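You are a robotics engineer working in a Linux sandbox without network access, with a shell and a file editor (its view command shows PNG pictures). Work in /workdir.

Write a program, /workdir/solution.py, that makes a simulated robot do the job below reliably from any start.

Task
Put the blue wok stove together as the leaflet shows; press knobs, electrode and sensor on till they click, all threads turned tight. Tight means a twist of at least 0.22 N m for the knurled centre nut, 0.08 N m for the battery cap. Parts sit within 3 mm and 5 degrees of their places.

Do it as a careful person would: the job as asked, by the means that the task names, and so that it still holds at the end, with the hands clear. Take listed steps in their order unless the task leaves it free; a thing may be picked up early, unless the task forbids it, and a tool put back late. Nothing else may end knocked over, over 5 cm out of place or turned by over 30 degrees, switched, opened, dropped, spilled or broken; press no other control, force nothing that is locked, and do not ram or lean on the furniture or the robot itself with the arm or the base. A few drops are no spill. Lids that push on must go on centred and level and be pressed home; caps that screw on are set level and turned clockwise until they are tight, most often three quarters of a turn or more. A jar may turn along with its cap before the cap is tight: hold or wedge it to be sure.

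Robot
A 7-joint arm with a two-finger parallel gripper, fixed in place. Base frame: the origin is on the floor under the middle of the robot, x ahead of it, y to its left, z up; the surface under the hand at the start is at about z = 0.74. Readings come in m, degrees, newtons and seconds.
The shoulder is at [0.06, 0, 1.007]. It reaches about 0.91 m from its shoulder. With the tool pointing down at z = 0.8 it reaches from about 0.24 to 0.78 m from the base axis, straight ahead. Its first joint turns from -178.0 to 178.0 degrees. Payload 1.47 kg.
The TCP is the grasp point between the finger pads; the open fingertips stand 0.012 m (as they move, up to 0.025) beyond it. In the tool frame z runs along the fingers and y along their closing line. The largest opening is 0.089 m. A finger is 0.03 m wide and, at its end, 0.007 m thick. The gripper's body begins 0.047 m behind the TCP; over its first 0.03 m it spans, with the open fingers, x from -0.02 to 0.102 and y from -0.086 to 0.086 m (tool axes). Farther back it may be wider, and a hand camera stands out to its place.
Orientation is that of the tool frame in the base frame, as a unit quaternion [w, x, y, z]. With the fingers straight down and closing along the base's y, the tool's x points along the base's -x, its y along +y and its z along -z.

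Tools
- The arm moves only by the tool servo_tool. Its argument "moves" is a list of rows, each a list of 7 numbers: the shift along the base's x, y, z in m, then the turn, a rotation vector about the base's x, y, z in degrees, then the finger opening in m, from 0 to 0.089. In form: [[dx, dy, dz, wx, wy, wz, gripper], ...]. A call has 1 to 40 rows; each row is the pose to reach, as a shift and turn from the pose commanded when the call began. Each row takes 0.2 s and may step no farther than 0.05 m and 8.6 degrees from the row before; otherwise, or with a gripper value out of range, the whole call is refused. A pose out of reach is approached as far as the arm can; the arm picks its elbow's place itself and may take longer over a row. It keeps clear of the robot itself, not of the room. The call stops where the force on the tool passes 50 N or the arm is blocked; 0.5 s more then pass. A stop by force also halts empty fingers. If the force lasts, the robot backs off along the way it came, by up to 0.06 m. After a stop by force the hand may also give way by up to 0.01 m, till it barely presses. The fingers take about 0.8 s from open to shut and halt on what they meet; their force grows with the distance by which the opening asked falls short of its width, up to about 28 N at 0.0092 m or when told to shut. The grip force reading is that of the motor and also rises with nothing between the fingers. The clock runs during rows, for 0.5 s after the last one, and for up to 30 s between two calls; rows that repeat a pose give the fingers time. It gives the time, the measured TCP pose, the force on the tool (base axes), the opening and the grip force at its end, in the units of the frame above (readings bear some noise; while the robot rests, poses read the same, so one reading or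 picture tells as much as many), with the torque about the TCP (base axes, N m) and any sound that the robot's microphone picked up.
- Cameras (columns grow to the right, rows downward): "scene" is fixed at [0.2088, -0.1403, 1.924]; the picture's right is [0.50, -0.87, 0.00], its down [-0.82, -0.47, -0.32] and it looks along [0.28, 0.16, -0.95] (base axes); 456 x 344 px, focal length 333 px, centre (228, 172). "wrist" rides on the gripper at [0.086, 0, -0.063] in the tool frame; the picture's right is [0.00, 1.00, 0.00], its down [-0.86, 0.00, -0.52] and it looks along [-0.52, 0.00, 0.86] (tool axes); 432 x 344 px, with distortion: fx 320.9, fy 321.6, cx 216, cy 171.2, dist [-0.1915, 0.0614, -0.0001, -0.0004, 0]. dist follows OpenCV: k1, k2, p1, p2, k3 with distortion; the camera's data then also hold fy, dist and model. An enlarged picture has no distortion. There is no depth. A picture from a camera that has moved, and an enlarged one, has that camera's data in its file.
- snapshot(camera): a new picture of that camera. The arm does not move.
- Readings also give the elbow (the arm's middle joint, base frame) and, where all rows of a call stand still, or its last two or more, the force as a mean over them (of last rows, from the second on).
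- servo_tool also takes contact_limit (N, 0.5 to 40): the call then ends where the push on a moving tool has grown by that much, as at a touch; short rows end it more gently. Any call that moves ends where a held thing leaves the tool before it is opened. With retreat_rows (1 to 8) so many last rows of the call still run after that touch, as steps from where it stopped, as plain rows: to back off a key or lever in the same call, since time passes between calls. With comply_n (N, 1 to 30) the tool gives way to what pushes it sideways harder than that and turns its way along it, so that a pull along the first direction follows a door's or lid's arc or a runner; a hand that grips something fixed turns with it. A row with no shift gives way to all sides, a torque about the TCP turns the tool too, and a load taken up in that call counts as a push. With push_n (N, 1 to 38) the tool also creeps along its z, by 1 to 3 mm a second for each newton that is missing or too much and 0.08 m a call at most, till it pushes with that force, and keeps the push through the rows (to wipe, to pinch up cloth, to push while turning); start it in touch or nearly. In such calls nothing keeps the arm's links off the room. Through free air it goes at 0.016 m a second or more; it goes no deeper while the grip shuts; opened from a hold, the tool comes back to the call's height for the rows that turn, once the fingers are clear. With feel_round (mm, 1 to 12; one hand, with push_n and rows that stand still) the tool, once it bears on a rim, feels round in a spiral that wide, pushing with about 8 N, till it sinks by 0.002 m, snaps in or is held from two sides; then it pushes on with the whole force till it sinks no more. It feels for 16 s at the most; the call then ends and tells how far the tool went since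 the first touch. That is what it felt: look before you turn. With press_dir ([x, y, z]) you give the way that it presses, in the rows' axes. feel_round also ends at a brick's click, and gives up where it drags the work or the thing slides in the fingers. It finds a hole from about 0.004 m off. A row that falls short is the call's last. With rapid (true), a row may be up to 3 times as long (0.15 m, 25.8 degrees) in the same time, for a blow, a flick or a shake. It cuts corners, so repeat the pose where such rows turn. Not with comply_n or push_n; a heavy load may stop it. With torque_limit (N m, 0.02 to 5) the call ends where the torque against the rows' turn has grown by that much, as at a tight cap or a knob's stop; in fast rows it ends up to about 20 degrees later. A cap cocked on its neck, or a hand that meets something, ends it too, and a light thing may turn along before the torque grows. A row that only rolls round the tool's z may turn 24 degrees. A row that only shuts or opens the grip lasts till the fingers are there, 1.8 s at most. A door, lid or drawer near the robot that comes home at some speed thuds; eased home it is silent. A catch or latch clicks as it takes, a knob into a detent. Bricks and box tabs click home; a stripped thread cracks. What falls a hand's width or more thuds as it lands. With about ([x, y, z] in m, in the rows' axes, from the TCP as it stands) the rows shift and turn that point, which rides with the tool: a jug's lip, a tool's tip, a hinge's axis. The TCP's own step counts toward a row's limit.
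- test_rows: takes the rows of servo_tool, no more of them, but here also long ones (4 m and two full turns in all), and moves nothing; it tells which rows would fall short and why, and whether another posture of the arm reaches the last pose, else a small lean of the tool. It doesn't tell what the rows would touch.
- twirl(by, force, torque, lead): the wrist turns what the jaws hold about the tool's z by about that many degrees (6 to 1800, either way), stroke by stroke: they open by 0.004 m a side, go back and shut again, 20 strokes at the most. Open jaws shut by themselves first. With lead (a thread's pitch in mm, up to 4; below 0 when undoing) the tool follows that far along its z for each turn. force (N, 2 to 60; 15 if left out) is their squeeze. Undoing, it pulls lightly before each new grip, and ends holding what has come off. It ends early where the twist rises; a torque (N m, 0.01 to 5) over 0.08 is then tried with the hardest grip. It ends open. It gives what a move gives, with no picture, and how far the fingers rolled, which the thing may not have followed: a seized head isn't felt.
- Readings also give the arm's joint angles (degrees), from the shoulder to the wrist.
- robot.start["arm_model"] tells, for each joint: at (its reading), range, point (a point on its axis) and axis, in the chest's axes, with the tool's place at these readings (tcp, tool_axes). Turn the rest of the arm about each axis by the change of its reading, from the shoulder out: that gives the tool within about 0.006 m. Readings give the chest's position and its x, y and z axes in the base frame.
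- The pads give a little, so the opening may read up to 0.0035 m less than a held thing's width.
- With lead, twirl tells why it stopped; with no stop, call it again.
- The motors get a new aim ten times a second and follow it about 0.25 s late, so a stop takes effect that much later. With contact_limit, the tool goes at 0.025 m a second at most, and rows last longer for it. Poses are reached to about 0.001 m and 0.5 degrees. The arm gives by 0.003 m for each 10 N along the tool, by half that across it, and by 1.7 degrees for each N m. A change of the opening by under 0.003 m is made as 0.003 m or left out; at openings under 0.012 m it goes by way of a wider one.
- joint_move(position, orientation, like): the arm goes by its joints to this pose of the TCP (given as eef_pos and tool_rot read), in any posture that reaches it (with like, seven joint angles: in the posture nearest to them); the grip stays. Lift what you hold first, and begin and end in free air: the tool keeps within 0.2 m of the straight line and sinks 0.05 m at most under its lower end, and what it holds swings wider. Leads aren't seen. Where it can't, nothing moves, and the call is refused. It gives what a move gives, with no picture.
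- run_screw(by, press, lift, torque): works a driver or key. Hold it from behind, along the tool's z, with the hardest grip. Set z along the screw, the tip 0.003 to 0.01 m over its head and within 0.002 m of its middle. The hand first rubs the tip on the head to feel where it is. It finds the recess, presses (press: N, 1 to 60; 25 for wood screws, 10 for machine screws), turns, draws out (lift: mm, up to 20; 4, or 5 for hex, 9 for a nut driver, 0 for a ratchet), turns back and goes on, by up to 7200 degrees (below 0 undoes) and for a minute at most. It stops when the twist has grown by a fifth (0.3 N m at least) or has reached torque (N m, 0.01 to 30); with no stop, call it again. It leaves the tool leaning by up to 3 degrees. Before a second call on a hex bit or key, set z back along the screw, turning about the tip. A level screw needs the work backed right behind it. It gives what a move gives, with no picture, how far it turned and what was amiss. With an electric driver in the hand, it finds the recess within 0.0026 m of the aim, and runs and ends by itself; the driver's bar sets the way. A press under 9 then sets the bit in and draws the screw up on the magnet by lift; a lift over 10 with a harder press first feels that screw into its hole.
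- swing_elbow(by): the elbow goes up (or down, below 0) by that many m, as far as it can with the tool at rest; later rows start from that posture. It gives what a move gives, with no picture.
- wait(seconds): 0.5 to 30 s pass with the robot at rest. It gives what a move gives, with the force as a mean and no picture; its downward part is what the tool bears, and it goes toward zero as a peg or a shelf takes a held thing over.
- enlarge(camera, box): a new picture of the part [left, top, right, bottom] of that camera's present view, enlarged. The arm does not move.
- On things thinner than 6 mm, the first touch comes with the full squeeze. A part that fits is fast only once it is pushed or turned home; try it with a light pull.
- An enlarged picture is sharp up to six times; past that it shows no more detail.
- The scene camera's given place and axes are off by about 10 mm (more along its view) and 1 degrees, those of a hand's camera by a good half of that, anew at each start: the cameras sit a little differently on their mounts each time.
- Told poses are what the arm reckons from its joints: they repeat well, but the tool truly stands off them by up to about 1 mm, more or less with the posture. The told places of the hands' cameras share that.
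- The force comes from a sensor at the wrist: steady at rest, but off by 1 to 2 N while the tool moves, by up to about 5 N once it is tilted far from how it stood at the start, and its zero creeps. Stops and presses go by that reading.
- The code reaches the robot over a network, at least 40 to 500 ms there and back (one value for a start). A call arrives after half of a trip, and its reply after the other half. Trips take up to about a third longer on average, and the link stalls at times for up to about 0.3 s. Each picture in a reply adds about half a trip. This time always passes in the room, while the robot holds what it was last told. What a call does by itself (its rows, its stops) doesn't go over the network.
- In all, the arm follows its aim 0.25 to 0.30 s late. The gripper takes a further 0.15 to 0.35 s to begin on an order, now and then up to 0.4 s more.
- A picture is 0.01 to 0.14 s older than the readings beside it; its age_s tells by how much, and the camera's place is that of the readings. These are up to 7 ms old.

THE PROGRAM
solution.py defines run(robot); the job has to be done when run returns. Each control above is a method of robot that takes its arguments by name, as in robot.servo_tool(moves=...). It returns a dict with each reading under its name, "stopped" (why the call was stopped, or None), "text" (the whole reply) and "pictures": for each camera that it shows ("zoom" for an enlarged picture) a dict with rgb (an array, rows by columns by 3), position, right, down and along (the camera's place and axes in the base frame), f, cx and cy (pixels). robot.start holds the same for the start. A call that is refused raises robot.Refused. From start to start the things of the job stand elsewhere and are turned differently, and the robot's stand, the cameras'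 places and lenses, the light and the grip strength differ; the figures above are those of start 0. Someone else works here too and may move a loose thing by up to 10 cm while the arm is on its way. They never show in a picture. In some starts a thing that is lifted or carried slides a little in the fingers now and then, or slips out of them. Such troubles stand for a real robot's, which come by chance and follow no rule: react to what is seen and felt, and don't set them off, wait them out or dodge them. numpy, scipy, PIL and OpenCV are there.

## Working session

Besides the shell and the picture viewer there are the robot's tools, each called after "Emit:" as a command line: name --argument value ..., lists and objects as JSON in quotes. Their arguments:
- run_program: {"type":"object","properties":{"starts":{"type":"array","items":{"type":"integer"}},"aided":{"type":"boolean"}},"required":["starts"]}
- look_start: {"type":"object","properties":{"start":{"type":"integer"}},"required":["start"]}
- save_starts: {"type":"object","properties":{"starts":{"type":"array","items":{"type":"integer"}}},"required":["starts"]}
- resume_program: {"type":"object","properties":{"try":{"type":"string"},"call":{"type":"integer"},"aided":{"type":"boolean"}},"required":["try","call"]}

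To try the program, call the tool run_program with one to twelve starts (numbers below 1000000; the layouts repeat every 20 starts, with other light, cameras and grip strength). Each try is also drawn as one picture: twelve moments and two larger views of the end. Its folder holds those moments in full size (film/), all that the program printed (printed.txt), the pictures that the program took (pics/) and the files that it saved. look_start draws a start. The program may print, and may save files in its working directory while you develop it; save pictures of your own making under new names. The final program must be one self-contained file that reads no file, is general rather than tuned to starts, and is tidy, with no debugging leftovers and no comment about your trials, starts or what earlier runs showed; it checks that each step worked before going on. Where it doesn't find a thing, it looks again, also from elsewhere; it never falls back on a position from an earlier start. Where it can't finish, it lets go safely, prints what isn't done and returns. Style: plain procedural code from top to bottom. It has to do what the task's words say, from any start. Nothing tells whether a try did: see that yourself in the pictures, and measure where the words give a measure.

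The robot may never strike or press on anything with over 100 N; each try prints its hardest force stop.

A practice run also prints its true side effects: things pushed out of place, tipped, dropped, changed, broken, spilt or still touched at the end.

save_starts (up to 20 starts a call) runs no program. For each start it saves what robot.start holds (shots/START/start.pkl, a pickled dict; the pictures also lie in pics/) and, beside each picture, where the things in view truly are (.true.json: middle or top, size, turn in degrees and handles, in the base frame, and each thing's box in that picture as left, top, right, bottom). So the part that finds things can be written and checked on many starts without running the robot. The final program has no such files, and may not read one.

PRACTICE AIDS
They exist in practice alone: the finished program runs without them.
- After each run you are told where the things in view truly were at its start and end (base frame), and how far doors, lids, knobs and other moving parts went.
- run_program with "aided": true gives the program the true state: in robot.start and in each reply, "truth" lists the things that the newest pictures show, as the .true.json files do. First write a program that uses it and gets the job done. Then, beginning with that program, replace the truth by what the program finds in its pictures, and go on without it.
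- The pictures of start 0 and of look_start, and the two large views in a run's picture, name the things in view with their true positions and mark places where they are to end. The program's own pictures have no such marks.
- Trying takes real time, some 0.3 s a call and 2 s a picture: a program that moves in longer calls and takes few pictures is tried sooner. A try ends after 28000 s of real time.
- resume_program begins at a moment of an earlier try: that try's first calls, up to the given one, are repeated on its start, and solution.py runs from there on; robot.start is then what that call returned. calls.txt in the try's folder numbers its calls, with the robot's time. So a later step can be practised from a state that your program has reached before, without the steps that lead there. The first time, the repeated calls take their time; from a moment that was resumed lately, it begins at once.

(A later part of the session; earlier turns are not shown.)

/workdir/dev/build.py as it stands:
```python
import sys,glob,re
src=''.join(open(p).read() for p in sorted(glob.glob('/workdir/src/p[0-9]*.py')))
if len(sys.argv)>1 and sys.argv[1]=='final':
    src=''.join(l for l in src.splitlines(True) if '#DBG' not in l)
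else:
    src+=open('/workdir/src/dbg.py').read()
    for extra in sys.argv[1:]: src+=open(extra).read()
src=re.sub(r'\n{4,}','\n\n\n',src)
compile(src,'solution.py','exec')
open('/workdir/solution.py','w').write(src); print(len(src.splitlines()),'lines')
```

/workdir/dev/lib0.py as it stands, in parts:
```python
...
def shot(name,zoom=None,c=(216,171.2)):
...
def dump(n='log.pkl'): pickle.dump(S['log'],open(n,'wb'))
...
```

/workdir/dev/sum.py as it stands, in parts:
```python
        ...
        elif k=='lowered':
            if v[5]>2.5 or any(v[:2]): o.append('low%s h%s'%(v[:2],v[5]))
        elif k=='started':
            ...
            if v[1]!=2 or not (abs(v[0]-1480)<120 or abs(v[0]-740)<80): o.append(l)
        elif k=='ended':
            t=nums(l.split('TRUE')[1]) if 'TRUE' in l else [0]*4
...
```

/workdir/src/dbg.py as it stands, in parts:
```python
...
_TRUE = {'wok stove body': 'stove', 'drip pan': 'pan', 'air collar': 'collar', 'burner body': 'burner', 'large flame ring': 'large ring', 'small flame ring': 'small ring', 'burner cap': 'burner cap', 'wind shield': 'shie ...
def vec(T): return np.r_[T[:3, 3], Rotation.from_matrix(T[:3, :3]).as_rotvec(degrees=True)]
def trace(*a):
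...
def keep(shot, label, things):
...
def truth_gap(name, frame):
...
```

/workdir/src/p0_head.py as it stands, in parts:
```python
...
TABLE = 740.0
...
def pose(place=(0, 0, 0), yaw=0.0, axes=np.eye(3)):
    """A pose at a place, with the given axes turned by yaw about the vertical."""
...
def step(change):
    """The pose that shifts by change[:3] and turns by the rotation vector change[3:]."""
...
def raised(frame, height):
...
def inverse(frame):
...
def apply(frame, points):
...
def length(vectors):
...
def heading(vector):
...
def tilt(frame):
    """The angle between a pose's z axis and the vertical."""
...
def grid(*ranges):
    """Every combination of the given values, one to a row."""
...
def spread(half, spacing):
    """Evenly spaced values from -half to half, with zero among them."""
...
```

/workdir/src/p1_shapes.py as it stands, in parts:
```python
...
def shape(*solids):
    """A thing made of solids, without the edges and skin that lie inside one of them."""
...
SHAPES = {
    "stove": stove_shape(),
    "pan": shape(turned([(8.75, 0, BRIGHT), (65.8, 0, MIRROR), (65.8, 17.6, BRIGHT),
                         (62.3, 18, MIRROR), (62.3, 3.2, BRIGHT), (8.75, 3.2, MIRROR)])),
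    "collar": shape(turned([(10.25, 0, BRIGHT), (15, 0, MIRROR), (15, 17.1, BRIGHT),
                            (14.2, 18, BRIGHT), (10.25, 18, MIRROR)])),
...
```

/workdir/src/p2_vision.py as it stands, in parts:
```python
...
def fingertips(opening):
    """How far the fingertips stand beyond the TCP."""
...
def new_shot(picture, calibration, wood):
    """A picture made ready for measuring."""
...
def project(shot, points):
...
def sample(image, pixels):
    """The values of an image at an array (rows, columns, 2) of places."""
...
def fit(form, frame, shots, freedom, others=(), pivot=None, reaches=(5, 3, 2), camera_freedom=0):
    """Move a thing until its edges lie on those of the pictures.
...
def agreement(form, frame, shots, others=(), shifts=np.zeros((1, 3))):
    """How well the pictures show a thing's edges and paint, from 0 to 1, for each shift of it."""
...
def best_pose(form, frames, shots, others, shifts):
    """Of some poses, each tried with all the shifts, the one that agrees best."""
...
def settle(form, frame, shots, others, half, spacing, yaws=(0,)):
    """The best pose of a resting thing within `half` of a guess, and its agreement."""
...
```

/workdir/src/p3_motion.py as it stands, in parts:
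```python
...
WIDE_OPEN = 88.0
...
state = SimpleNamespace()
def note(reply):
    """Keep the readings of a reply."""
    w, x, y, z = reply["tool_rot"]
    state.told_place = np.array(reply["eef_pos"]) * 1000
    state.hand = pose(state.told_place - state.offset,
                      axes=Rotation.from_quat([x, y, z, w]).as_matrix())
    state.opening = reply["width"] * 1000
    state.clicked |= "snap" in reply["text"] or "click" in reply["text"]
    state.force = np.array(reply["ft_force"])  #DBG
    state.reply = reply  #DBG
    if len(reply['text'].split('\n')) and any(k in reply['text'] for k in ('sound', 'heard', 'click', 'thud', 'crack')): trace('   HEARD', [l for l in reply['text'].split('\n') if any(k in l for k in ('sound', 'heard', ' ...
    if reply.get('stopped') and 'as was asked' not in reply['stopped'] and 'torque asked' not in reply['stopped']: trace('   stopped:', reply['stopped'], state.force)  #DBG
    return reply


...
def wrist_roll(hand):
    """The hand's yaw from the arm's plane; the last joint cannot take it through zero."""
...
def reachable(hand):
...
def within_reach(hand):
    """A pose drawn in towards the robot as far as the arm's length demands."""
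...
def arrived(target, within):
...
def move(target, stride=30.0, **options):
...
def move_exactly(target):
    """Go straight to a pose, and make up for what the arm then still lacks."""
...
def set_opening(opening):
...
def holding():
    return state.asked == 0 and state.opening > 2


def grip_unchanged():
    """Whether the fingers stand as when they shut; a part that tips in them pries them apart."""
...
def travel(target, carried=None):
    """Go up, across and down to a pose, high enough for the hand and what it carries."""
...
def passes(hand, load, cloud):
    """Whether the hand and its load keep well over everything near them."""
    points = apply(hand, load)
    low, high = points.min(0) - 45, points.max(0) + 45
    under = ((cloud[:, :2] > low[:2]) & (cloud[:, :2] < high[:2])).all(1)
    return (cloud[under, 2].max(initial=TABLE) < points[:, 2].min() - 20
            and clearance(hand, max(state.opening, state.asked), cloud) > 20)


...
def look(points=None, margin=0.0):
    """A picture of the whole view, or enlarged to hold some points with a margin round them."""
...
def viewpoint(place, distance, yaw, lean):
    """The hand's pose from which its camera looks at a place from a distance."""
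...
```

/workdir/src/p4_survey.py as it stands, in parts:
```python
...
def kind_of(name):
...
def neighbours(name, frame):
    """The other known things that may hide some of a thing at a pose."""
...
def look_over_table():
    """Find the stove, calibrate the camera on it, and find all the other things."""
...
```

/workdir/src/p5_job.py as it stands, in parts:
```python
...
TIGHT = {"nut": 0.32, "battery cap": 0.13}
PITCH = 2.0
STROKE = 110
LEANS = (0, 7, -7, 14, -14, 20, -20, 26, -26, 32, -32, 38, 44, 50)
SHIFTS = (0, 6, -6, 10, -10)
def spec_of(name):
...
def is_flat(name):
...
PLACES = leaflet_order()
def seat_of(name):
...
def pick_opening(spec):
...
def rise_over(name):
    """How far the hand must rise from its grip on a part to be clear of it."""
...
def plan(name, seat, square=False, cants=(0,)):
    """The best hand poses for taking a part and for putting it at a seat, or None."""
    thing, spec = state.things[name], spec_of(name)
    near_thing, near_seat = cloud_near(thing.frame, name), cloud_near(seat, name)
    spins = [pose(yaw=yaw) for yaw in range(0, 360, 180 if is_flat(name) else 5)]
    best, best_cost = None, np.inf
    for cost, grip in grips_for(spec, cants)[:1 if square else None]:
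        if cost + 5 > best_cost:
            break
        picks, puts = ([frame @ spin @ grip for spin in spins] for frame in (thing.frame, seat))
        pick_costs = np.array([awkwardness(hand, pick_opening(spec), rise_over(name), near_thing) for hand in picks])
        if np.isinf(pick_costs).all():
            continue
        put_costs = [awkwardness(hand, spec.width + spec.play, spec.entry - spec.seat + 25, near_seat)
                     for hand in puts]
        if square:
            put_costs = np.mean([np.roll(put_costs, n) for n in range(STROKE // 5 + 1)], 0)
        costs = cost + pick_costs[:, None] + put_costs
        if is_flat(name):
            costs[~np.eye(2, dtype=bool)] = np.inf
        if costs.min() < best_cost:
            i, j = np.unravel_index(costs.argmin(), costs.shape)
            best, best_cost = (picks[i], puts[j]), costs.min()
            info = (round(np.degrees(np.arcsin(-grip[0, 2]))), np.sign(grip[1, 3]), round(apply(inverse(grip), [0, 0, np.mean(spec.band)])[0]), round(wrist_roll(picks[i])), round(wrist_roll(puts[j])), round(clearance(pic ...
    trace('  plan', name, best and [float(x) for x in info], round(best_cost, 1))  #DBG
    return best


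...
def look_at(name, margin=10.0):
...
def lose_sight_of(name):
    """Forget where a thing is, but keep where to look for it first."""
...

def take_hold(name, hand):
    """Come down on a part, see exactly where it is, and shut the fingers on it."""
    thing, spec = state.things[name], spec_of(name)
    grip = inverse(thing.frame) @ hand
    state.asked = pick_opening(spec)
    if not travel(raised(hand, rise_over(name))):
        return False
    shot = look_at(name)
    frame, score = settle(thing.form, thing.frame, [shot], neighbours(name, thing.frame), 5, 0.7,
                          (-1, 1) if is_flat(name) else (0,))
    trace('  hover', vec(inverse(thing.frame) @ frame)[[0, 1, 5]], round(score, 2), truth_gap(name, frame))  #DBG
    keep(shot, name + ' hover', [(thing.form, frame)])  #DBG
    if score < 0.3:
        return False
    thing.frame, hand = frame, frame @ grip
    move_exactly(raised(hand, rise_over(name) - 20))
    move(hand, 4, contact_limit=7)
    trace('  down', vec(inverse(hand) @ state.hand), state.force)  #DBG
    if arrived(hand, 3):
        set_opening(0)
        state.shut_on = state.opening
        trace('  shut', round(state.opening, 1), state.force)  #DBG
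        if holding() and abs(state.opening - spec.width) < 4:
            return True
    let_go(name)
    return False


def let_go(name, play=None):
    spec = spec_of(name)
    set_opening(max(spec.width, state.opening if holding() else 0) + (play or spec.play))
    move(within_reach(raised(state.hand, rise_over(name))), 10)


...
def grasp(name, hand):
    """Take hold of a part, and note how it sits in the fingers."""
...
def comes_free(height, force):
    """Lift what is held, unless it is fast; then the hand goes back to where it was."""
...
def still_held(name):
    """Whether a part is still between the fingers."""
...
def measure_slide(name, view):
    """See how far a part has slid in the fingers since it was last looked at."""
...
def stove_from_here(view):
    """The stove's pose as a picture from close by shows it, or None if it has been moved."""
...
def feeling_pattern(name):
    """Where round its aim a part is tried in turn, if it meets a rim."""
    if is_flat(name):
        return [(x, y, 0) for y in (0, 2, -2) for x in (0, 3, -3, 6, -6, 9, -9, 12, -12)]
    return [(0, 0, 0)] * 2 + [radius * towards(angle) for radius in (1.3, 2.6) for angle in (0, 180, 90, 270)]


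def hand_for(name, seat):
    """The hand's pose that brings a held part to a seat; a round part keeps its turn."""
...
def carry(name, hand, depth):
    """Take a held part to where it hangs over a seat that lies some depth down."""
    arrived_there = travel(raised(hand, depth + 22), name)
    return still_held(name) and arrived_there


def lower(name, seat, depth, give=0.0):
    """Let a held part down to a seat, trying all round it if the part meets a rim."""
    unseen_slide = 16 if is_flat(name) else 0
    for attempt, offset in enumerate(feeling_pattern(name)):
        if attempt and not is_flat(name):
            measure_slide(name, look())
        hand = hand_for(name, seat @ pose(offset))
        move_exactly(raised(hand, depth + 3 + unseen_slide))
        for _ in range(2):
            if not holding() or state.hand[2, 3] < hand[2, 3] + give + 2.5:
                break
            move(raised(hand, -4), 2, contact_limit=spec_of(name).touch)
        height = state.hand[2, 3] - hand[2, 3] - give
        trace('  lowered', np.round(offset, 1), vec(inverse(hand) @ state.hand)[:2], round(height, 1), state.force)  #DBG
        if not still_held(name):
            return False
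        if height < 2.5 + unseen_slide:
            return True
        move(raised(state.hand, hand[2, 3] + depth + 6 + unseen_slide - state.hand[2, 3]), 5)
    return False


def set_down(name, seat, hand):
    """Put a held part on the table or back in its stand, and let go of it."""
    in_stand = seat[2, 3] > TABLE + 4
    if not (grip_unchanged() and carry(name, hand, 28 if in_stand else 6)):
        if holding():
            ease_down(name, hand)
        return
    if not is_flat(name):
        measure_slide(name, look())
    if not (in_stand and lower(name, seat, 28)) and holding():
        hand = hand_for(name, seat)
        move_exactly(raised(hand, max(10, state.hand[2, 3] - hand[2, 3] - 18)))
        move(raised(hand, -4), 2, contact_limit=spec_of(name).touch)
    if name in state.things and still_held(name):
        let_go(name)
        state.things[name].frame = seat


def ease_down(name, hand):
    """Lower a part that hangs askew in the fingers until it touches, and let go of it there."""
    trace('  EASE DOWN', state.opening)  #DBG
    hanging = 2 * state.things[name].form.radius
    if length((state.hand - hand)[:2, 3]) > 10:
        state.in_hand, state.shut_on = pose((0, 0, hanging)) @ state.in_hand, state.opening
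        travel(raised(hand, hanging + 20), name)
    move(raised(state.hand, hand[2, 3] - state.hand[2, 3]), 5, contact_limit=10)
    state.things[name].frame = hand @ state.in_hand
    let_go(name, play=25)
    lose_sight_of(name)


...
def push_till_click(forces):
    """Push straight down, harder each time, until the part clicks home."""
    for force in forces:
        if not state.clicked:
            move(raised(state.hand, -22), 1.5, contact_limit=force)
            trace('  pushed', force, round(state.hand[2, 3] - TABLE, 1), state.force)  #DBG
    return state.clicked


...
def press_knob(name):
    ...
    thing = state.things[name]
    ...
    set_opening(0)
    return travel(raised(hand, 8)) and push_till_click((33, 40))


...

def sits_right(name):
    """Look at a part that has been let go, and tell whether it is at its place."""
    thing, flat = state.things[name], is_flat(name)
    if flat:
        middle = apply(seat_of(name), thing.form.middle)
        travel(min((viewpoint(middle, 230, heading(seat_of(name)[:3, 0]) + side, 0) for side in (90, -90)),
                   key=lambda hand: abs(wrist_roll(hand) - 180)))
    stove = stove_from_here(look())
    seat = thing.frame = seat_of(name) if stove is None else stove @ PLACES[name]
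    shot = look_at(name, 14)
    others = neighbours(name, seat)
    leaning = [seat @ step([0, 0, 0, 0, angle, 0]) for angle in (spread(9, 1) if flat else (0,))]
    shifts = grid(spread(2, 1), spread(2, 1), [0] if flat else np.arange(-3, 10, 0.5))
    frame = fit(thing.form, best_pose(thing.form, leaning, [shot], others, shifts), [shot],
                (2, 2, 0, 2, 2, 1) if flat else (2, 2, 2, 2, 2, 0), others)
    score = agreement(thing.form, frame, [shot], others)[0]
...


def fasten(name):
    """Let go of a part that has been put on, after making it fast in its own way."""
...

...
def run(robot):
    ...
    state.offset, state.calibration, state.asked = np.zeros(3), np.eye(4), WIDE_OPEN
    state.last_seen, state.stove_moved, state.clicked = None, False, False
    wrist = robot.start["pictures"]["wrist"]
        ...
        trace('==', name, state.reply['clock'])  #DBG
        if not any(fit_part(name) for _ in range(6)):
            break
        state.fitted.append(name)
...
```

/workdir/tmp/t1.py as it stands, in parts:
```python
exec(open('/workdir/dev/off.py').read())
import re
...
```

```bash
cd /workdir && python3 - <<'EOF'
import pickle,cv2,numpy as np
L=pickle.load(open('runs/019_start18/log.pkl','rb'))
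ims=[p['rgb'][:,:,::-1] for p in L['pictures']]
print([i.shape for i in ims[:4]])
g=lambda im:(255*(im/255.)**0.7).astype(np.uint8)
cv2.imwrite('tmp/a.png',np.vstack([np.hstack([g(cv2.resize(ims[i],(432,344))) for i in r]) for r in ((1,2,3),(9,10,11))]))
p=L['pictures'][0]; print([t for t in p['truth'] if 'support' in t['name']])
EOF
```

```text
[(343, 432, 3), (343, 432, 3), (343, 432, 3), (343, 432, 3)]
[{'name': 'pan support', 'centre': [0.597, 0.155, 0.831], 'size': [0.088, 0.006, 0.103], 'yaw': 47.0, 'tilt': 0, 'foot_top_z': [0.78, 0.883]}, {'name': 'pan support', 'centre': [0.6, 0.017, 0.855], 'size': [0.088, 0.006, 0.103], 'yaw': -44.0, 'tilt': 0, 'foot_top_z': [0.803, 0.907]}, {'name': 'pan support', 'centre': [0.615, -0.323, 0.803], 'size': [0.088, 0.006, 0.103], 'yaw': 0.0, 'tilt': 0, 'foot_top_z': [0.752, 0.855]}, {'name': 'pan support', 'centre': [0.615, -0.359, 0.803], 'size': [0.088, 0.006, 0.103], 'yaw': 0.0, 'tilt': 0, 'foot_top_z': [0.752, 0.855]}]
```

View /workdir/tmp/a.png

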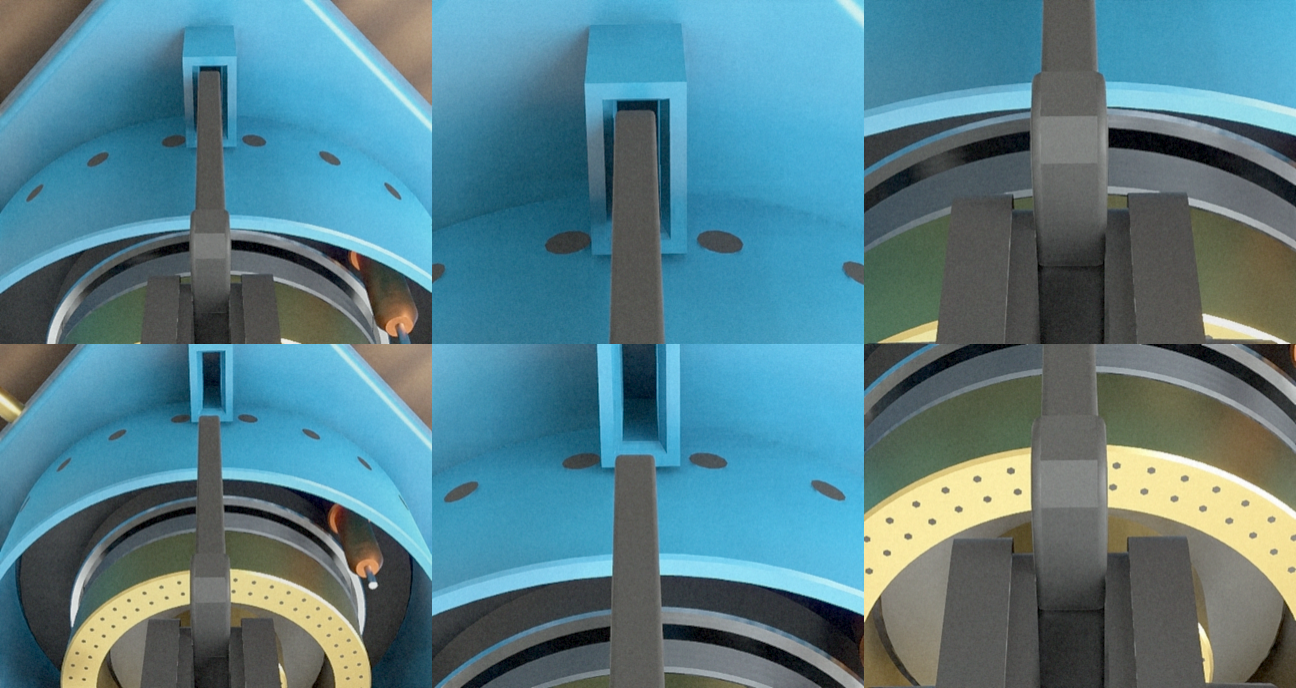

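```bash
cd /workdir && cat > tmp/t2.py <<'EOF'
exec(open('/workdir/dev/off.py').read())
L0=pickle.load(open('runs/018_start18/log.pkl','rb')); L=pickle.load(open('runs/019_start18/log.pkl','rb'))
cal,wood=L0['pictures'][102]['cal'],L0['pictures'][102]['wood']
OUT=np.array([(-10, 0), (10, 0), (10, 77.5), (27, 95.5), (27, 101), (24, 102.7),(10, 100), (-10, 98)])
def report(p,slide):
    z=new_shot(p,cal,wood)
    for side in (1,):
        T=z.hand@pose((0,0,72+fingertips(6)+slide),axes=np.diag([1,-1,-1]))
        px=project(z,apply(T,np.c_[OUT[:,0],np.zeros(len(OUT)),OUT[:,1]]))
        u=int(px[:,0].mean()); prof=z.soft[:,u-3:u+4].mean(1); g=length(prof[2:]-prof[:-2])/2
        pk=[(i+1,round(g[i],1)) for i in range(1,len(g)-1) if g[i]>1.0 and g[i]>=g[i-1] and g[i]>g[i+1]]
        print('model rows',np.round(px[:,1],1),'\n  peaks',[(a,float(b)) for a,b in pk], 'mm/px',round(110/z.f,3))
for i in (9,10,11): report(L['pictures'][i],23)
for i in (98,109): report(L0['pictures'][i],0)
EOF
python3 tmp/t2.py
```

```text
model rows [131.5  70.2 232.4 213.8 235.8 259.5 317.5 392.9] 
  peaks [(7, 61.400001525878906), (15, 3.9000000953674316), (21, 1.7999999523162842), (27, 1.899999976158142), (32, 1.600000023841858), (35, 1.600000023841858), (42, 4.099999904632568), (48, 1.7000000476837158), (64, 26.799999237060547), (71, 44.20000076293945), (78, 1.2000000476837158), (81, 1.600000023841858), (88, 1.0), (99, 1.100000023841858), (105, 1.2999999523162842), (118, 1.899999976158142), (121, 2.0999999046325684), (134, 1.2000000476837158), (137, 2.299999952316284), (140, 1.5), (165, 1.0), (172, 1.100000023841858), (179, 1.600000023841858), (185, 1.2000000476837158), (189, 1.100000023841858), (200, 1.2999999523162842), (207, 3.200000047683716), (214, 1.2999999523162842), (226, 1.2000000476837158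), (232, 17.899999618530273), (253, 1.2000000476837158), (257, 12.699999809265137), (262, 1.399999976158142), (265, 1.899999976158142), (269, 2.299999952316284), (274, 1.0), (282, 2.299999952316284), (286, 2.799999952316284), (290, 2.0), (294, 3.0), (301, 3.200000047683716), (305, 2.799999952316284), (312, 6.0), (322, 2.0), (330, 1.5), (333, 1.7999999523162842)] mm/px 0.165
model rows [224.9 108.8 416.1 380.8 422.3 467.2 577.2 720. ] 
  peaks [(7, 2.299999952316284), (14, 1.399999976158142), (16, 1.2000000476837158), (19, 1.899999976158142), (22, 1.100000023841858), (27, 1.600000023841858), (30, 1.7000000476837158), (37, 1.0), (49, 1.600000023841858), (54, 4.599999904632568), (69, 1.100000023841858), (75, 3.299999952316284), (80, 3.5), (84, 3.200000047683716), (87, 4.599999904632568), (91, 6.400000095367432), (96, 28.899999618530273), (104, 1.399999976158142), (110, 46.900001525878906), (117, 1.5), (122, 1.2000000476837158), (126, 1.600000023841858), (129, 1.2999999523162842), (139, 1.2000000476837158), (142, 1.600000023841858), (150, 1.100000023841858), (159, 1.7999999523162842), (165, 1.100000023841858), (167, 2.0), (170, 2.4000000953674316), (174, 1.5), (177, 1.399999976158142), (181, 1.7000000476837158), (184, 1.5), (193, 1.100000023841858), (199, 1.2999999523162842), (228, 1.100000023841858), (233, 1.2999999523162842), (235, 1.100000023841858), (252, 2.299999952316284), (256, 1.899999976158142), (265, 1.5), (267, 1.7000000476837158), (280, 1.2999999523162842), (282, 1.0), (286, 1.100000023841858), (289, 1.100000023841858), (297, 1.100000023841858), (305, 1.7000000476837158), (310, 1.7999999523162842), (314, 1.7999999523162842), (320, 1.2000000476837158), (339, 1.5)] mm/px 0.087
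model rows [ -73.8 -189.   115.8   80.8  122.1  166.6  275.7  417.3] 
  peaks [(14, 1.2999999523162842), (17, 1.899999976158142), (22, 2.200000047683716), (42, 1.2000000476837158), (51, 1.100000023841858), (57, 1.5), (59, 1.2000000476837158), (71, 3.799999952316284), (77, 1.0), (86, 1.5), (88, 1.2000000476837158), (102, 1.100000023841858), (104, 1.0), (106, 1.2999999523162842), (112, 1.100000023841858), (115, 19.700000762939453), (119, 1.2000000476837158), (123, 1.2000000476837158), (131, 1.0), (137, 1.100000023841858), (140, 1.0), (144, 1.100000023841858), (146, 1.2999999523162842), (154, 1.100000023841858), (162, 13.600000381469727), (178, 1.399999976158142), (183, 1.399999976158142), (187, 2.700000047683716), (190, 1.2000000476837158), (198, 1.899999976158142), (208, 2.0), (213, 2.0), (219, 1.7000000476837158), (223, 1.7000000476837158), (232, 2.4000000953674316), (235, 1.2999999523162842), (240, 1.899999976158142), (245, 3.0), (252, 2.5999999046325684), (259, 3.5999999046325684), (265, 6.5), (268, 4.300000190734863), (276, 1.7999999523162842), (301, 1.600000023841858), (307, 1.100000023841858), (318, 1.100000023841858), (321, 1.399999976158142), (329, 1.100000023841858), (336, 1.2000000476837158)] mm/px 0.088
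model rows [173.6 145.9 236.2 237.3 251.7 264.2 288.4 320.1] 
  peaks [(2, 3.4000000953674316), (9, 4.699999809265137), (13, 2.4000000953674316), (21, 2.0), (25, 2.5), (36, 3.0999999046325684), (45, 4.400000095367432), (51, 4.900000095367432), (56, 5.400000095367432), (60, 17.100000381469727), (69, 17.600000381469727), (75, 2.5), (82, 2.0), (88, 2.4000000953674316), (93, 2.799999952316284), (102, 4.800000190734863), (107, 7.699999809265137), (111, 8.399999618530273), (115, 5.300000190734863), (117, 5.699999809265137), (124, 18.299999237060547), (129, 61.70000076293945), (133, 1.5), (142, 2.200000047683716), (148, 9.5), (160, 1.399999976158142), (168, 1.5), (177, 1.2999999523162842), (180, 2.0), (206, 2.0), (212, 1.2000000476837158), (225, 3.700000047683716), (231, 10.800000190734863), (248, 4.400000095367432), (255, 1.7999999523162842), (258, 1.5), (262, 10.399999618530273), (266, 1.100000023841858), (269, 1.399999976158142), (272, 1.2999999523162842), (279, 1.399999976158142), (281, 1.399999976158142), (284, 20.100000381469727), (287, 14.699999809265137), (294, 2.0), (298, 2.5999999046325684), (303, 2.700000047683716), (313, 4.699999809265137), (316, 14.100000381469727), (318, 30.399999618530273), (323, 6.400000095367432), (332, 1.5), (334, 1.5)] mm/px 0.391
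model rows [173.6 145.9 236.2 237.3 251.7 264.2 288.4 320.1] 
  peaks [(3, 2.0), (8, 4.199999809265137), (16, 1.7000000476837158), (19, 1.399999976158142), (23, 2.4000000953674316), (27, 2.0), (31, 2.5), (35, 1.7000000476837158), (41, 4.400000095367432), (47, 3.200000047683716), (60, 22.0), (68, 23.899999618530273), (73, 3.200000047683716), (83, 1.899999976158142), (88, 1.2999999523162842), (91, 1.7000000476837158), (95, 1.2000000476837158), (108, 11.100000381469727), (116, 5.400000095367432), (125, 24.899999618530273), (129, 79.5999984741211), (139, 1.100000023841858), (147, 13.699999809265137), (154, 1.100000023841858), (162, 1.2000000476837158), (165, 1.2999999523162842), (170, 1.600000023841858), (177, 1.399999976158142), (182, 1.7999999523162842), (188, 1.7000000476837158), (191, 1.600000023841858), (196, 1.2999999523162842), (214, 2.5999999046325684), (223, 5.0), (228, 3.700000047683716), (232, 15.300000190734863), (237, 1.600000023841858), (244, 1.5), (249, 16.600000381469727), (252, 1.2999999523162842), (262, 14.0), (266, 1.0), (268, 2.4000000953674316), (278, 5.199999809265137), (285, 10.800000190734863), (289, 1.2999999523162842), (294, 1.2000000476837158), (298, 1.2000000476837158), (304, 1.2999999523162842), (307, 1.899999976158142), (310, 1.5), (319, 5.5), (324, 7.900000095367432), (329, 3.799999952316284), (334, 5.099999904632568)] mm/px 0.391
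```

```bash
cd /workdir && cat > tmp/t3.py <<'EOF'
exec(open('/workdir/dev/off.py').read())
RUNGS=np.array([(10,0,0),(27,0,95.5),(27,0,101),(24,0,102.7),(10,0,100)],float)
def flat_slide(shot,frame,rungs=RUNGS,verbose=False):
    pads=shot.hand@pose((0,0,15))
    ends=project(shot,apply(frame,rungs[[0,-1]]))
    rows=np.arange(shot.size[1],dtype=float)
    middle=np.c_[ends[0,0]+(rows-ends[0,1])*(ends[1,0]-ends[0,0])/(ends[1,1]-ends[0,1]),rows]
    across=np.outer(spread(1.5,0.25)*shot.f/180,[1,0])
    slope=length(np.gradient(sample(shot.soft,middle[:,None]+across).mean(1),axis=0))
    peaks=(slope>np.roll(slope,1))*(slope>=np.roll(slope,-1))*slope**4/(slope**4+3.5**4)
    near=(peaks*np.exp(-0.5*((rows[:,None]-rows)*110/shot.f/0.45)**2)).max(1)
    shifts=grid(spread(5,0.25),[0],np.arange(-3,30,0.25)); angles=spread(16,0.5)
    scores=[]
    for a in angles:
        pts=apply(pads@step([0,0,0,0,a,0])@inverse(pads)@frame,rungs)+(shifts@pads[:3,:3].T)[:,None]
        at=project(shot,pts)[...,1]
        crossed=np.interp(at.max(1)+3,rows,np.cumsum(peaks))-np.interp(at.min(1)-3,rows,np.cumsum(peaks))
        scores.append(np.interp(at,rows,near)@[3,2,2,2,2]-crossed-(shifts[:,0]/3)**2-(a/12)**2)
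    i,j=np.unravel_index(np.argmax(scores),np.shape(scores))
    new=pose(shifts[j]@pads[:3,:3].T)@pads@step([0,0,0,0,angles[i],0])@inverse(pads)@frame
    return new,shifts[j],angles[i],np.max(scores)
if __name__=='__main__':
  import re
  for d in sorted(glob.glob('runs/018_start1[0148]')+glob.glob('runs/018_start7')):
    L=pickle.load(open(d+'/log.pkl','rb'))
    for n,(i,label,things) in enumerate(L['kept']):
        if label=='stove' and re.fullmatch(r'support \d hover',L['kept'][n-1][1]):
            name=L['kept'][n-1][1][:9]; p=L['pictures'][i]; z=new_shot(p,p['cal'],p['wood']); T=p['things'][name]
            if (inverse(z.hand)@T)[0,0]<0: print(d[-7:],name,'flipped'); continue
            new,s,a,sc=flat_slide(z,T)
            mid=apply(T,SHAPES['support'].middle); t=min([t for t in p['truth'] if 'support' in t['name']],key=lambda t:length(np.array(t['centre'])*1000-mid))
            print(d[-7:],name,s[[0,2]],a,round(sc,1),'foot',(inverse(T)@new)[[0,2],3],'true',((np.array(t['centre'])*1000-mid)@T[:3,:3])[[0,2]],t['tilt'])
EOF
python3 tmp/t3.py
```

```text
start10 support 1 [ 2.   -0.25] -0.5 3.3 foot [1.3  0.24] true [2.35 0.68] 0
start10 support 1 [-1.25  9.5 ] -4.0 2.2 foot [-6.95 -9.32] true [-0.43  0.75] 0
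start10 support 2 [-1.75 10.75] -3.5 1.4 foot [ -6.75 -10.6 ] true [-1.24 -0.31] 1
start10 support 3 [-1. 25.] -8.5 2.0 foot [-13.34 -23.95] true [1.09 0.1 ] 0
start10 support 3 flipped
start10 support 4 flipped
start11 support 1 [0.25 7.5 ] -6.0 2.8 foot [-8.33 -7.08] true [-0.43 -2.49] 3
start11 support 1 [-1.25  8.75] -3.5 2.8 foot [-6.16 -8.65] true [1.88 1.  ] 0
start11 support 2 [-1.25  1.25] -0.5 2.1 foot [-1.97 -1.25] true [ 1.3  -0.21] 0
start11 support 3 [ 0.25 25.  ] -6.0 2.1 foot [ -8.18 -24.54] true [ 0.96 -2.34] 3
start11 support 3 flipped
start11 support 3 flipped
start11 support 4 [ 0.5  29.75] -11.0 3.6 foot [-11.75 -27.86] true [-0.67  0.95] 0
start14 support 1 [ 0.5  14.25] 2.0 2.0 foot [  3.37 -14.2 ] true [0.19 0.5 ] 0
start14 support 2 [-0.25  0.75] -0.5 2.4 foot [-0.96 -0.75] true [-1.29  0.67] 1
start14 support 3 [ 0.5 17. ] -7.0 1.3 foot [ -9.42 -16.24] true [ 1.54 -0.39] 0
start14 support 4 flipped
start14 support 4 flipped
start18 support 1 [-0.75 23.75] -9.0 1.6 foot [-13.6  -22.85] true [-1.33  0.02] 0
start18 support 2 [ 2.   15.75] 0.0 0.4 foot [  1.93 -15.76] true [ -0.96 -23.88] 0
start18 support 2 [-0.25 23.75] -9.5 1.6 foot [-13.75 -22.8 ] true [-1.84 -0.38] 0
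start18 support 3 [-0.5 16.5] 0.5 2.2 foot [  0.27 -16.5 ] true [ 3.83 -4.48] 4
start18 support 3 flipped
start18 support 3 flipped
_start7 support 1 [-0.75  5.25] -2.5 1.9 foot [-4.29 -5.16] true [ 0.61 -2.7 ] 2
_start7 support 1 [ 0.5 19.5] -9.0 1.6 foot [-12.26 -18.36] true [1.83 1.15] 0
_start7 support 1 [-1.25 22.75] -8.5 1.7 foot [-13.31 -21.87] true [1.93 0.41] 0
_start7 support 2 [ 0.75 23.25] -10.5 1.8 foot [-14.13 -22.  ] true [-1.91  0.35] 1
_start7 support 3 [-0.75 20.5 ] -9.5 1.7 foot [-14.17 -19.35] true [ 0.57 -0.25] 1
_start7 support 4 [ 1.   -2.25] -1.0 3.0 foot [-0.74  2.37] true [-1.61  0.16] 0
```

```bash
cd /workdir && awk '/== battery cap/{f=1} /== knob 2/{f=0} f' runs/018_start19/trace.txt | cut -c1-170 | grep -v "travel at"; grep -h "pushed" runs/018_start{12,13,14,11}/trace.txt | cut -c1-50 | tr '\n' ';'; echo; grep -h -A1 "started" runs/018_start{12,13,14,11}/trace.txt | cut -c1-70 | grep -v '^--' | paste - - | head -8
```

```text
== battery cap 797.9
  plan battery cap None inf
  plan battery cap [7.0, 0.0, 0.0, 180.0, 181.0, 25.0, 25.0] 5.6
  hover [0.31 0.4  0.  ] 0.5 TRUE [1.14 1.05 0.  ] tilt 0 z [0, 34]
  down [-0.25  0.25  0.24  0.22 -0.01  0.08] [-0.1  0.4 -0.1]
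  shut 29.9 [-0.2  0.3 -0.1]
  held [-0.67 -0.33] free [-0.41 -0.02  0.43 -0.15 -0.25 -0.02] 0.56
  slide [ 0.19  0.04 -0.12 -0.16 -0.22 -0.01] 0.65 0.65 TRUE [1.28 0.88 0.32] tilt 0 z [28, 62]
  plan battery cap [0.0, 0.0, 0.0, 181.0, 209.0, 25.0, 8.1] 4.6
  hover [0.11 0.26 0.  ] 0.61 TRUE [0.93 0.74 0.  ] tilt 0 z [0, 34]
  down [ 0.22 -0.65 -0.34 -0.17 -0.19 -0.03] [ 0.2  0.4 -0.3]
  shut 29.5 [0.  0.5 0.2]
  held [-0.89  0.  ] free [-0.24  0.04  0.25  0.08 -0.37  0.  ] 0.45
  stove [0.12 0.32 0.02] 0.39 2.03
  slide [-0.08  0.02 -0.01 -0.07 -0.26  0.01] 0.57 0.57 TRUE [ 1.56  1.08 -0.04] tilt 1 z [111, 145]
  lowered [0 0 0] [0.27 0.49] 0.2 [0.  0.3 0.5]
  started -0.6 110 [-2.3 -0.8  4.2] None
  started -0.8 110 [-3.3  0.   2.5] None
  started -0.6 110 [-8.7  1.3  4.9] None
  fast after 5.3 [-5.5  0.7 -1.1]
  plan battery cap [0.0, 0.0, 0.0, 179.0, 209.0, 14.3, 8.1] 4.8
  hover [ 0.47 -0.54 -0.  ] 0.59 TRUE [ 0.56  0.43 -0.23] tilt 0 z [68, 102]
  down [-0.08 -0.08  0.6   0.29 -0.16 -0.29] [ 0.2  0.4 -0.1]
  shut 29.5 [ 1.  -0.7  0.3]
  held [-0.29 -0.07] free [-0.24 -0.01  0.27 -0.04 -0.52  0.  ] 0.59
  fast after 0.1 [ 0.8 -0.4  0.1]
  started -0.8 110 [-1.3 -2.2  4. ] None
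  started -0.6 110 [-3.6 -2.3  3.5] None
  fast after 0.0 [-2.2 -1.4 -0.4]
  screwed 679 2 3.7
  stove [-0.14  1.27  0.  ] 0.52 2.3
  ended [-0.53  0.2  -1.29] 0.3 0.6 TRUE [1.31 0.91 0.  ] tilt 0 z [64, 98]
== knob 1 1046.6
  plan knob 1 [0.0, 0.0, 0.0, 181.0, 181.0, 25.0, 11.5] 4.4
  hover [0.16 0.77 0.  ] 0.67 TRUE [ -8.13 247.59   0.12] tilt 0 z [0, 22]
  down [-0.13 -0.42  0.31  0.    0.   -0.01] [0.  0.1 0.1]
  shut 32.0 [ 0.5  0.3 -0.1]
  held [-0.33 -0.04] free [-0.05  0.44 -1.33  0.49  2.77 -0.02] 0.53
  stove [-0.19  0.39 -0.03] 0.51 2.21
  slide [-0.57 -0.25  0.8   0.22 -2.2  -0.02] 0.46 0.5 TRUE [-120.87 -131.98  -81.11] tilt 0 z [0, 22]
  lowered [0 0 0] [-0.68 -0.34] -0.6 [-6.   0.6  6.7]
  pushed 33 94.0 [-13.5   0.5  26.2]
   HEARD ['heard: snap']
   stopped: stopped in row 10: the force on the tool passed its limit at 52 N (the readings are from after the stop); the commanded pose is now the measured one [-1.4  0.
  pushed 40 93.4 [-1.4  0.3  3.5]
  pushed 25 99.2 [-3.2 -1.3  1.9];  pushed 25 99.2 [-0.3 -1.   0.5];  pushed 33 92.9 [-0.3 -0.3  0.6];  pushed 33 93.7 [-1.4 -0.1  1.4];  pushed 33 92.8 [-0.7 -0.6  0.4];  pushed 25 99.1 [-0.2  0.2 -0.3];  pushed 25 89.9 [-0.6 -0.1  0.8];  pushed 33 93.6 [-0.4  0.1  1.4];  pushed 33 93.0 [-0.7  0.1  1.6];  pushed 33 93.1 [0.  0.1 0.1];  pushed 25 99.2 [ 0.9 -0.6  0.9];  pushed 25 90.4 [-10.1  -2.3  22.6];  pushed 33 93.3 [ 1.  -1.1  0.2];  pushed 33 92.1 [ 0.7 -0.9  1.6];  pushed 33 92.6 [-0.9 -1.9  5.4];  pushed 25 98.3 [-0.2 -0.4  0.5];  pushed 25 92.2 [ 1.9 -0.7 -1.5];  pushed 33 93.0 [-0.8  1.3  1.2];  pushed 33 92.8 [-0.2  1.4  0.8];  pushed 33 93.1 [-0.6  1.8  1.6];
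  started -0.4 110 [-0.6  0.7  5.5] None	  fast after 0.0 [1.2 0.4 0. ]
  started -0.8 110 [-2.7 -2.8  3. ] None	  fast after 0.0 [ 0.   0.2 -0.2]
  started -0.7 110 [1.2 1.3 3.6] None	  fast after 0.0 [ 3.5  1.7 -0.5]
  started -0.7 110 [-3.4  3.4  5.7] None	  fast after 0.0 [ 0.9  0.5 -0.7]
  started -0.4 110 [ 0.  -0.7  2.7] None	  fast after 0.1 [ 0.5 -0.2 -0.7]
  started -0.5 110 [-1.   1.8  3.1] None	  fast after 0.0 [0.1 2.1 0.6]
  started -0.7 110 [-1.6 -2.   2.7] None	  fast after 0.0 [ 0.6 -1.9  0.1]
  started -0.4 110 [0.3 4.6 4.9] None	  fast after 0.0 [ 0.1  0.7 -1.1]
```

```bash
cd /workdir && python3 - <<'EOF'
p='src/p3_motion.py'; s=open(p).read()
s=s.replace('''    state.clicked |= "snap" in reply["text"] or "click" in reply["text"]
''','''    state.clicked |= "snap" in reply["text"] or "click" in reply["text"]
    state.slipped |= "left the tool" in reply["text"]
''')
s=s.replace('return state.asked == 0 and state.opening > 2\n','return state.asked == 0 and state.opening > 2 and not state.slipped\n')
s=s.replace('points[:, 2].min() - 20\n','points[:, 2].min() - 30\n')
open(p,'w').write(s)

p='src/p5_job.py'; s=open(p).read()
s=s.replace('''    spins = [pose(yaw=yaw) for yaw in range(0, 360, 180 if is_flat(name) else 5)]
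''','''    spins = [pose(yaw=yaw) for yaw in range(0, 360, 5)]
    if is_flat(name):
        spins = [pose((SUPPORT_POISE, 0, 0), yaw) for yaw in (0, 180)]
''')
s=s.replace('''PITCH = 2.0
''','''PITCH = 2.0
SUPPORT_POISE = -7.0
''')
a=s.index('def take_hold'); b=s.index('def let_go')
s=s[:a]+'''def go_beside(name, frame):
    """Bring the camera to where it sees the face of a support."""
    middle = apply(frame, state.things[name].form.middle)
    travel(min((viewpoint(middle, 230, heading(frame[:3, 0]) + side, 0) for side in (90, -90)),
               key=lambda hand: abs(wrist_roll(hand) - 180) + 360 * (not reachable(hand))))


def inspect(name, seat):
    """Measure how a part stands at a seat, where it may lean or be held up; tells if it is there."""
    thing, flat = state.things[name], is_flat(name)
    thing.frame = seat
    shot = look_at(name, 14)
    others = neighbours(name, seat)
    if flat:
        guesses = [seat @ step([0, 0, 0, 0, angle, 0]) for angle in spread(15, 1)]
        shifts = grid(spread(5, 1), spread(2, 1), range(0, 16, 2)) @ seat[:3, :3].T
    else:
        guesses, shifts = [seat], grid(spread(2, 1), spread(2, 1), np.arange(-3, 10, 0.5))
    thing.frame = fit(thing.form, best_pose(thing.form, guesses, [shot], others, shifts), [shot],
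                      (2, 2, 0, 2, 2, 1) if flat else (2, 2, 2, 2, 2, 0), others)
    score = agreement(thing.form, thing.frame, [shot], others)[0]
    trace('  ended' if length((seat - seat_of(name))[:3, 3]) < 5 else '  side', apply(thing.frame, thing.form.middle) - apply(seat, thing.form.middle), round(tilt(thing.frame), 1), round(score, 2), truth_gap(name, thing.frame))  #DBG
    keep(shot, name + ' ended', [(thing.form, thing.frame)])  #DBG
    return score > 0.25


def take_hold(name, hand):
    """Come down on a part, see exactly where it is, and shut the fingers on it."""
    thing, spec = state.things[name], spec_of(name)
    grip = inverse(thing.frame) @ hand
    state.asked = pick_opening(spec)
    if is_flat(name) and tilt(thing.frame) < 1:
        go_beside(name, thing.frame)
        if not inspect(name, thing.frame):
            return False
    if not travel(raised(thing.frame @ grip, rise_over(name))):
        return False
    shot = look_at(name)
    others = neighbours(name, thing.frame)
    if is_flat(name):
        frame = fit(thing.form, thing.frame, [shot], (0, 2, 0, 0, 0, 2), others)
    else:
        frame, _ = settle(thing.form, thing.frame, [shot], others, 5, 0.7)
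    score = agreement(thing.form, frame, [shot], others)[0]
    trace('  hover', vec(inverse(thing.frame) @ frame)[[0, 1, 5]], round(score, 2), truth_gap(name, frame))  #DBG
    keep(shot, name + ' hover', [(thing.form, frame)])  #DBG
    if score < 0.3:
        return False
    thing.frame, hand = frame, frame @ grip
    move_exactly(raised(hand, rise_over(name) - 20))
    move(hand, 4, contact_limit=7)
    trace('  down', vec(inverse(hand) @ state.hand), state.force)  #DBG
    if arrived(hand, 3):
        state.slipped = False
        set_opening(0)
        state.shut_on = state.opening
        trace('  shut', round(state.opening, 1), state.force)  #DBG
        if holding() and abs(state.opening - spec.width) < 4:
            return True
    let_go(name)
    return False


'''+s[b:]
s=s.replace('''        return [(x, y, 0) for y in (0, 2, -2) for x in (0, 3, -3, 6, -6, 9, -9, 12, -12)]''','''        return [(x - 1, y, 0) for y in (0, 2, -2) for x in sorted(spread(15, 3), key=abs)]''')
a=s.index('def lower('); b=s.index('def ease_down')
s=s[:a]+'''def lower(name, seat, depth, give=0.0):
    """Let a held part down to a seat, trying all round it if the part meets a rim.

    The camera sees only the edge of a held support and cannot tell how far it has slid, so that
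    counts as seated as soon as its foot is surely under the rim.
    """
    unseen_slide, slack = (28, depth - 2) if is_flat(name) else (0, 2.5)
    for attempt, offset in enumerate(feeling_pattern(name)):
        if attempt and not is_flat(name):
            measure_slide(name, look())
        hand = hand_for(name, seat @ pose(offset))
        move_exactly(raised(hand, depth + 3 + unseen_slide))
        for _ in range(2):
            if not holding() or state.hand[2, 3] < hand[2, 3] + give + 2.5:
                break
            move(raised(hand, -4), 2, contact_limit=spec_of(name).touch)
        height = state.hand[2, 3] - hand[2, 3] - give
        trace('  lowered', np.round(offset, 1), vec(inverse(hand) @ state.hand)[:2], round(height, 1), state.force)  #DBG
        if not still_held(name):
            return False
        if height < slack:
            return True
        move(raised(state.hand, hand[2, 3] + depth + 6 + unseen_slide - state.hand[2, 3]), 5)
    return False


def set_down(name, seat, hand):
    """Put a held part on the table or back in its stand, and let go of it."""
    in_stand = seat[2, 3] > TABLE + 4
    if not (grip_unchanged() and carry(name, hand, 22 if in_stand else 6)):
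        if holding():
            ease_down(name, hand)
        return
    if not is_flat(name):
        measure_slide(name, look())
    if not (in_stand and lower(name, seat, 22)) and holding():
        hand = hand_for(name, seat)
        move_exactly(raised(hand, max(10, state.hand[2, 3] - hand[2, 3] - 18)))
        move(raised(hand, -4), 2, contact_limit=spec_of(name).touch)
    if name in state.things and still_held(name):
        let_go(name)
        state.things[name].frame = seat


'''+s[b:]
s=s.replace('travel(raised(hand, depth + 22), name)','travel(raised(hand, depth + (36 if is_flat(name) else 22)), name)')
s=s.replace('''    for force in forces:
        if not state.clicked:
            move(raised(state.hand, -22), 1.5, contact_limit=force)
''','''    for attempt, force in enumerate(forces):
        if not state.clicked:
            if attempt:
                move(raised(state.hand, 2))
            move(raised(state.hand, -24), 1.5, contact_limit=force)
''')
s=s.replace('push_till_click((33, 40))','push_till_click((36, 40))')
a=s.index('def sits_right'); b=s.index('def fasten')
s=s[:a]+'''def sits_right(name):
    """Look at a part that has been let go, and tell whether it is at its place."""
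    thing = state.things[name]
    if is_flat(name):
        go_beside(name, seat_of(name))
    stove = stove_from_here(look())
    seat = seat_of(name) if stove is None else stove @ PLACES[name]
    if not inspect(name, seat):
        lose_sight_of(name)
        return False
    gap = apply(thing.frame, thing.form.middle) - apply(seat, thing.form.middle)
    return length(gap[:2]) < 2.7 and abs(gap[2]) < 3 and tilt(thing.frame) < (2 if is_flat(name) else 3.5)


'''+s[b:]
s=s.replace('range(6)):\n            break','range(8)):\n            break')
s=s.replace('state.last_seen, state.stove_moved, state.clicked = None, False, False','state.last_seen = None\n    state.stove_moved = state.clicked = state.slipped = False')
open(p,'w').write(s)
p='dev/sum.py'; s=open(p).read()
s=s.replace("if v[5]>2.5 or any(v[:2])","if v[5]>2.5 or v[1] or v[0] not in (0,-1)").replace("(25,33)","(25,36)").replace("elif k=='ended':","elif k in('ended','side'):")
open(p,'w').write(s)
EOF
cat > tmp/exp2.py <<'EOF'

def run(robot):
    import pickle
    state.robot, state.things, state.fitted = robot, {}, []
    state.offset, state.calibration, state.asked = np.zeros(3), np.eye(4), WIDE_OPEN
    state.last_seen = None
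    state.stove_moved = state.clicked = state.slipped = False
    wrist = robot.start["pictures"]["wrist"]
    state.picture_size, state.focal = np.array(wrist["rgb"].shape[1::-1], float), wrist["f"]
    note(robot.start)
    look_over_table()
    rng = np.random.default_rng(int(state.hand[0, 3] * 100))
    for name in ['collar', 'nut', 'battery cap', 'knob 1', 'burner cap', 'battery', 'electrode', 'sensor', 'support 1', 'support 4', 'support 2']:
        if name not in state.things: continue
        hands = plan(name, state.things[name].frame)
        if not hands or not grasp(name, hands[0]): print(name, 'no grasp'); continue
        comes_free(35, 15)
        h = rng.choice([35, 50, 80, 120])
        move(within_reach(raised(state.hand, h - 35)), 20)
        before = apply(state.taken_from, state.things[name].form.middle)
        set_opening(state.opening + 5)
        robot.wait(seconds=1.5)
        set_opening(70)
        move(within_reach(raised(state.hand, 190 - h)), 30)
        look(); 
        c = [t for t in state.truth or [] if _TRUE.get(t['name']) == kind_of(name)] or [t for t in robot.snapshot(camera='scene')['truth'] if _TRUE.get(t['name']) == kind_of(name)]
        if c:
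            t = min(c, key=lambda t: length(np.array(t['centre']) * 1000 - before))
            print(name, h, np.round(np.array(t['centre']) * 1000 - before), t['tilt'], [round(z * 1000 - TABLE) for z in t['foot_top_z']])
        else: print(name, h, 'unseen')
        state.things[name].frame = state.taken_from
    pickle.dump(_LOG, open('log.pkl', 'wb'))
EOF
python3 dev/build.py tmp/exp2.py
```

```text
1899 lines
```

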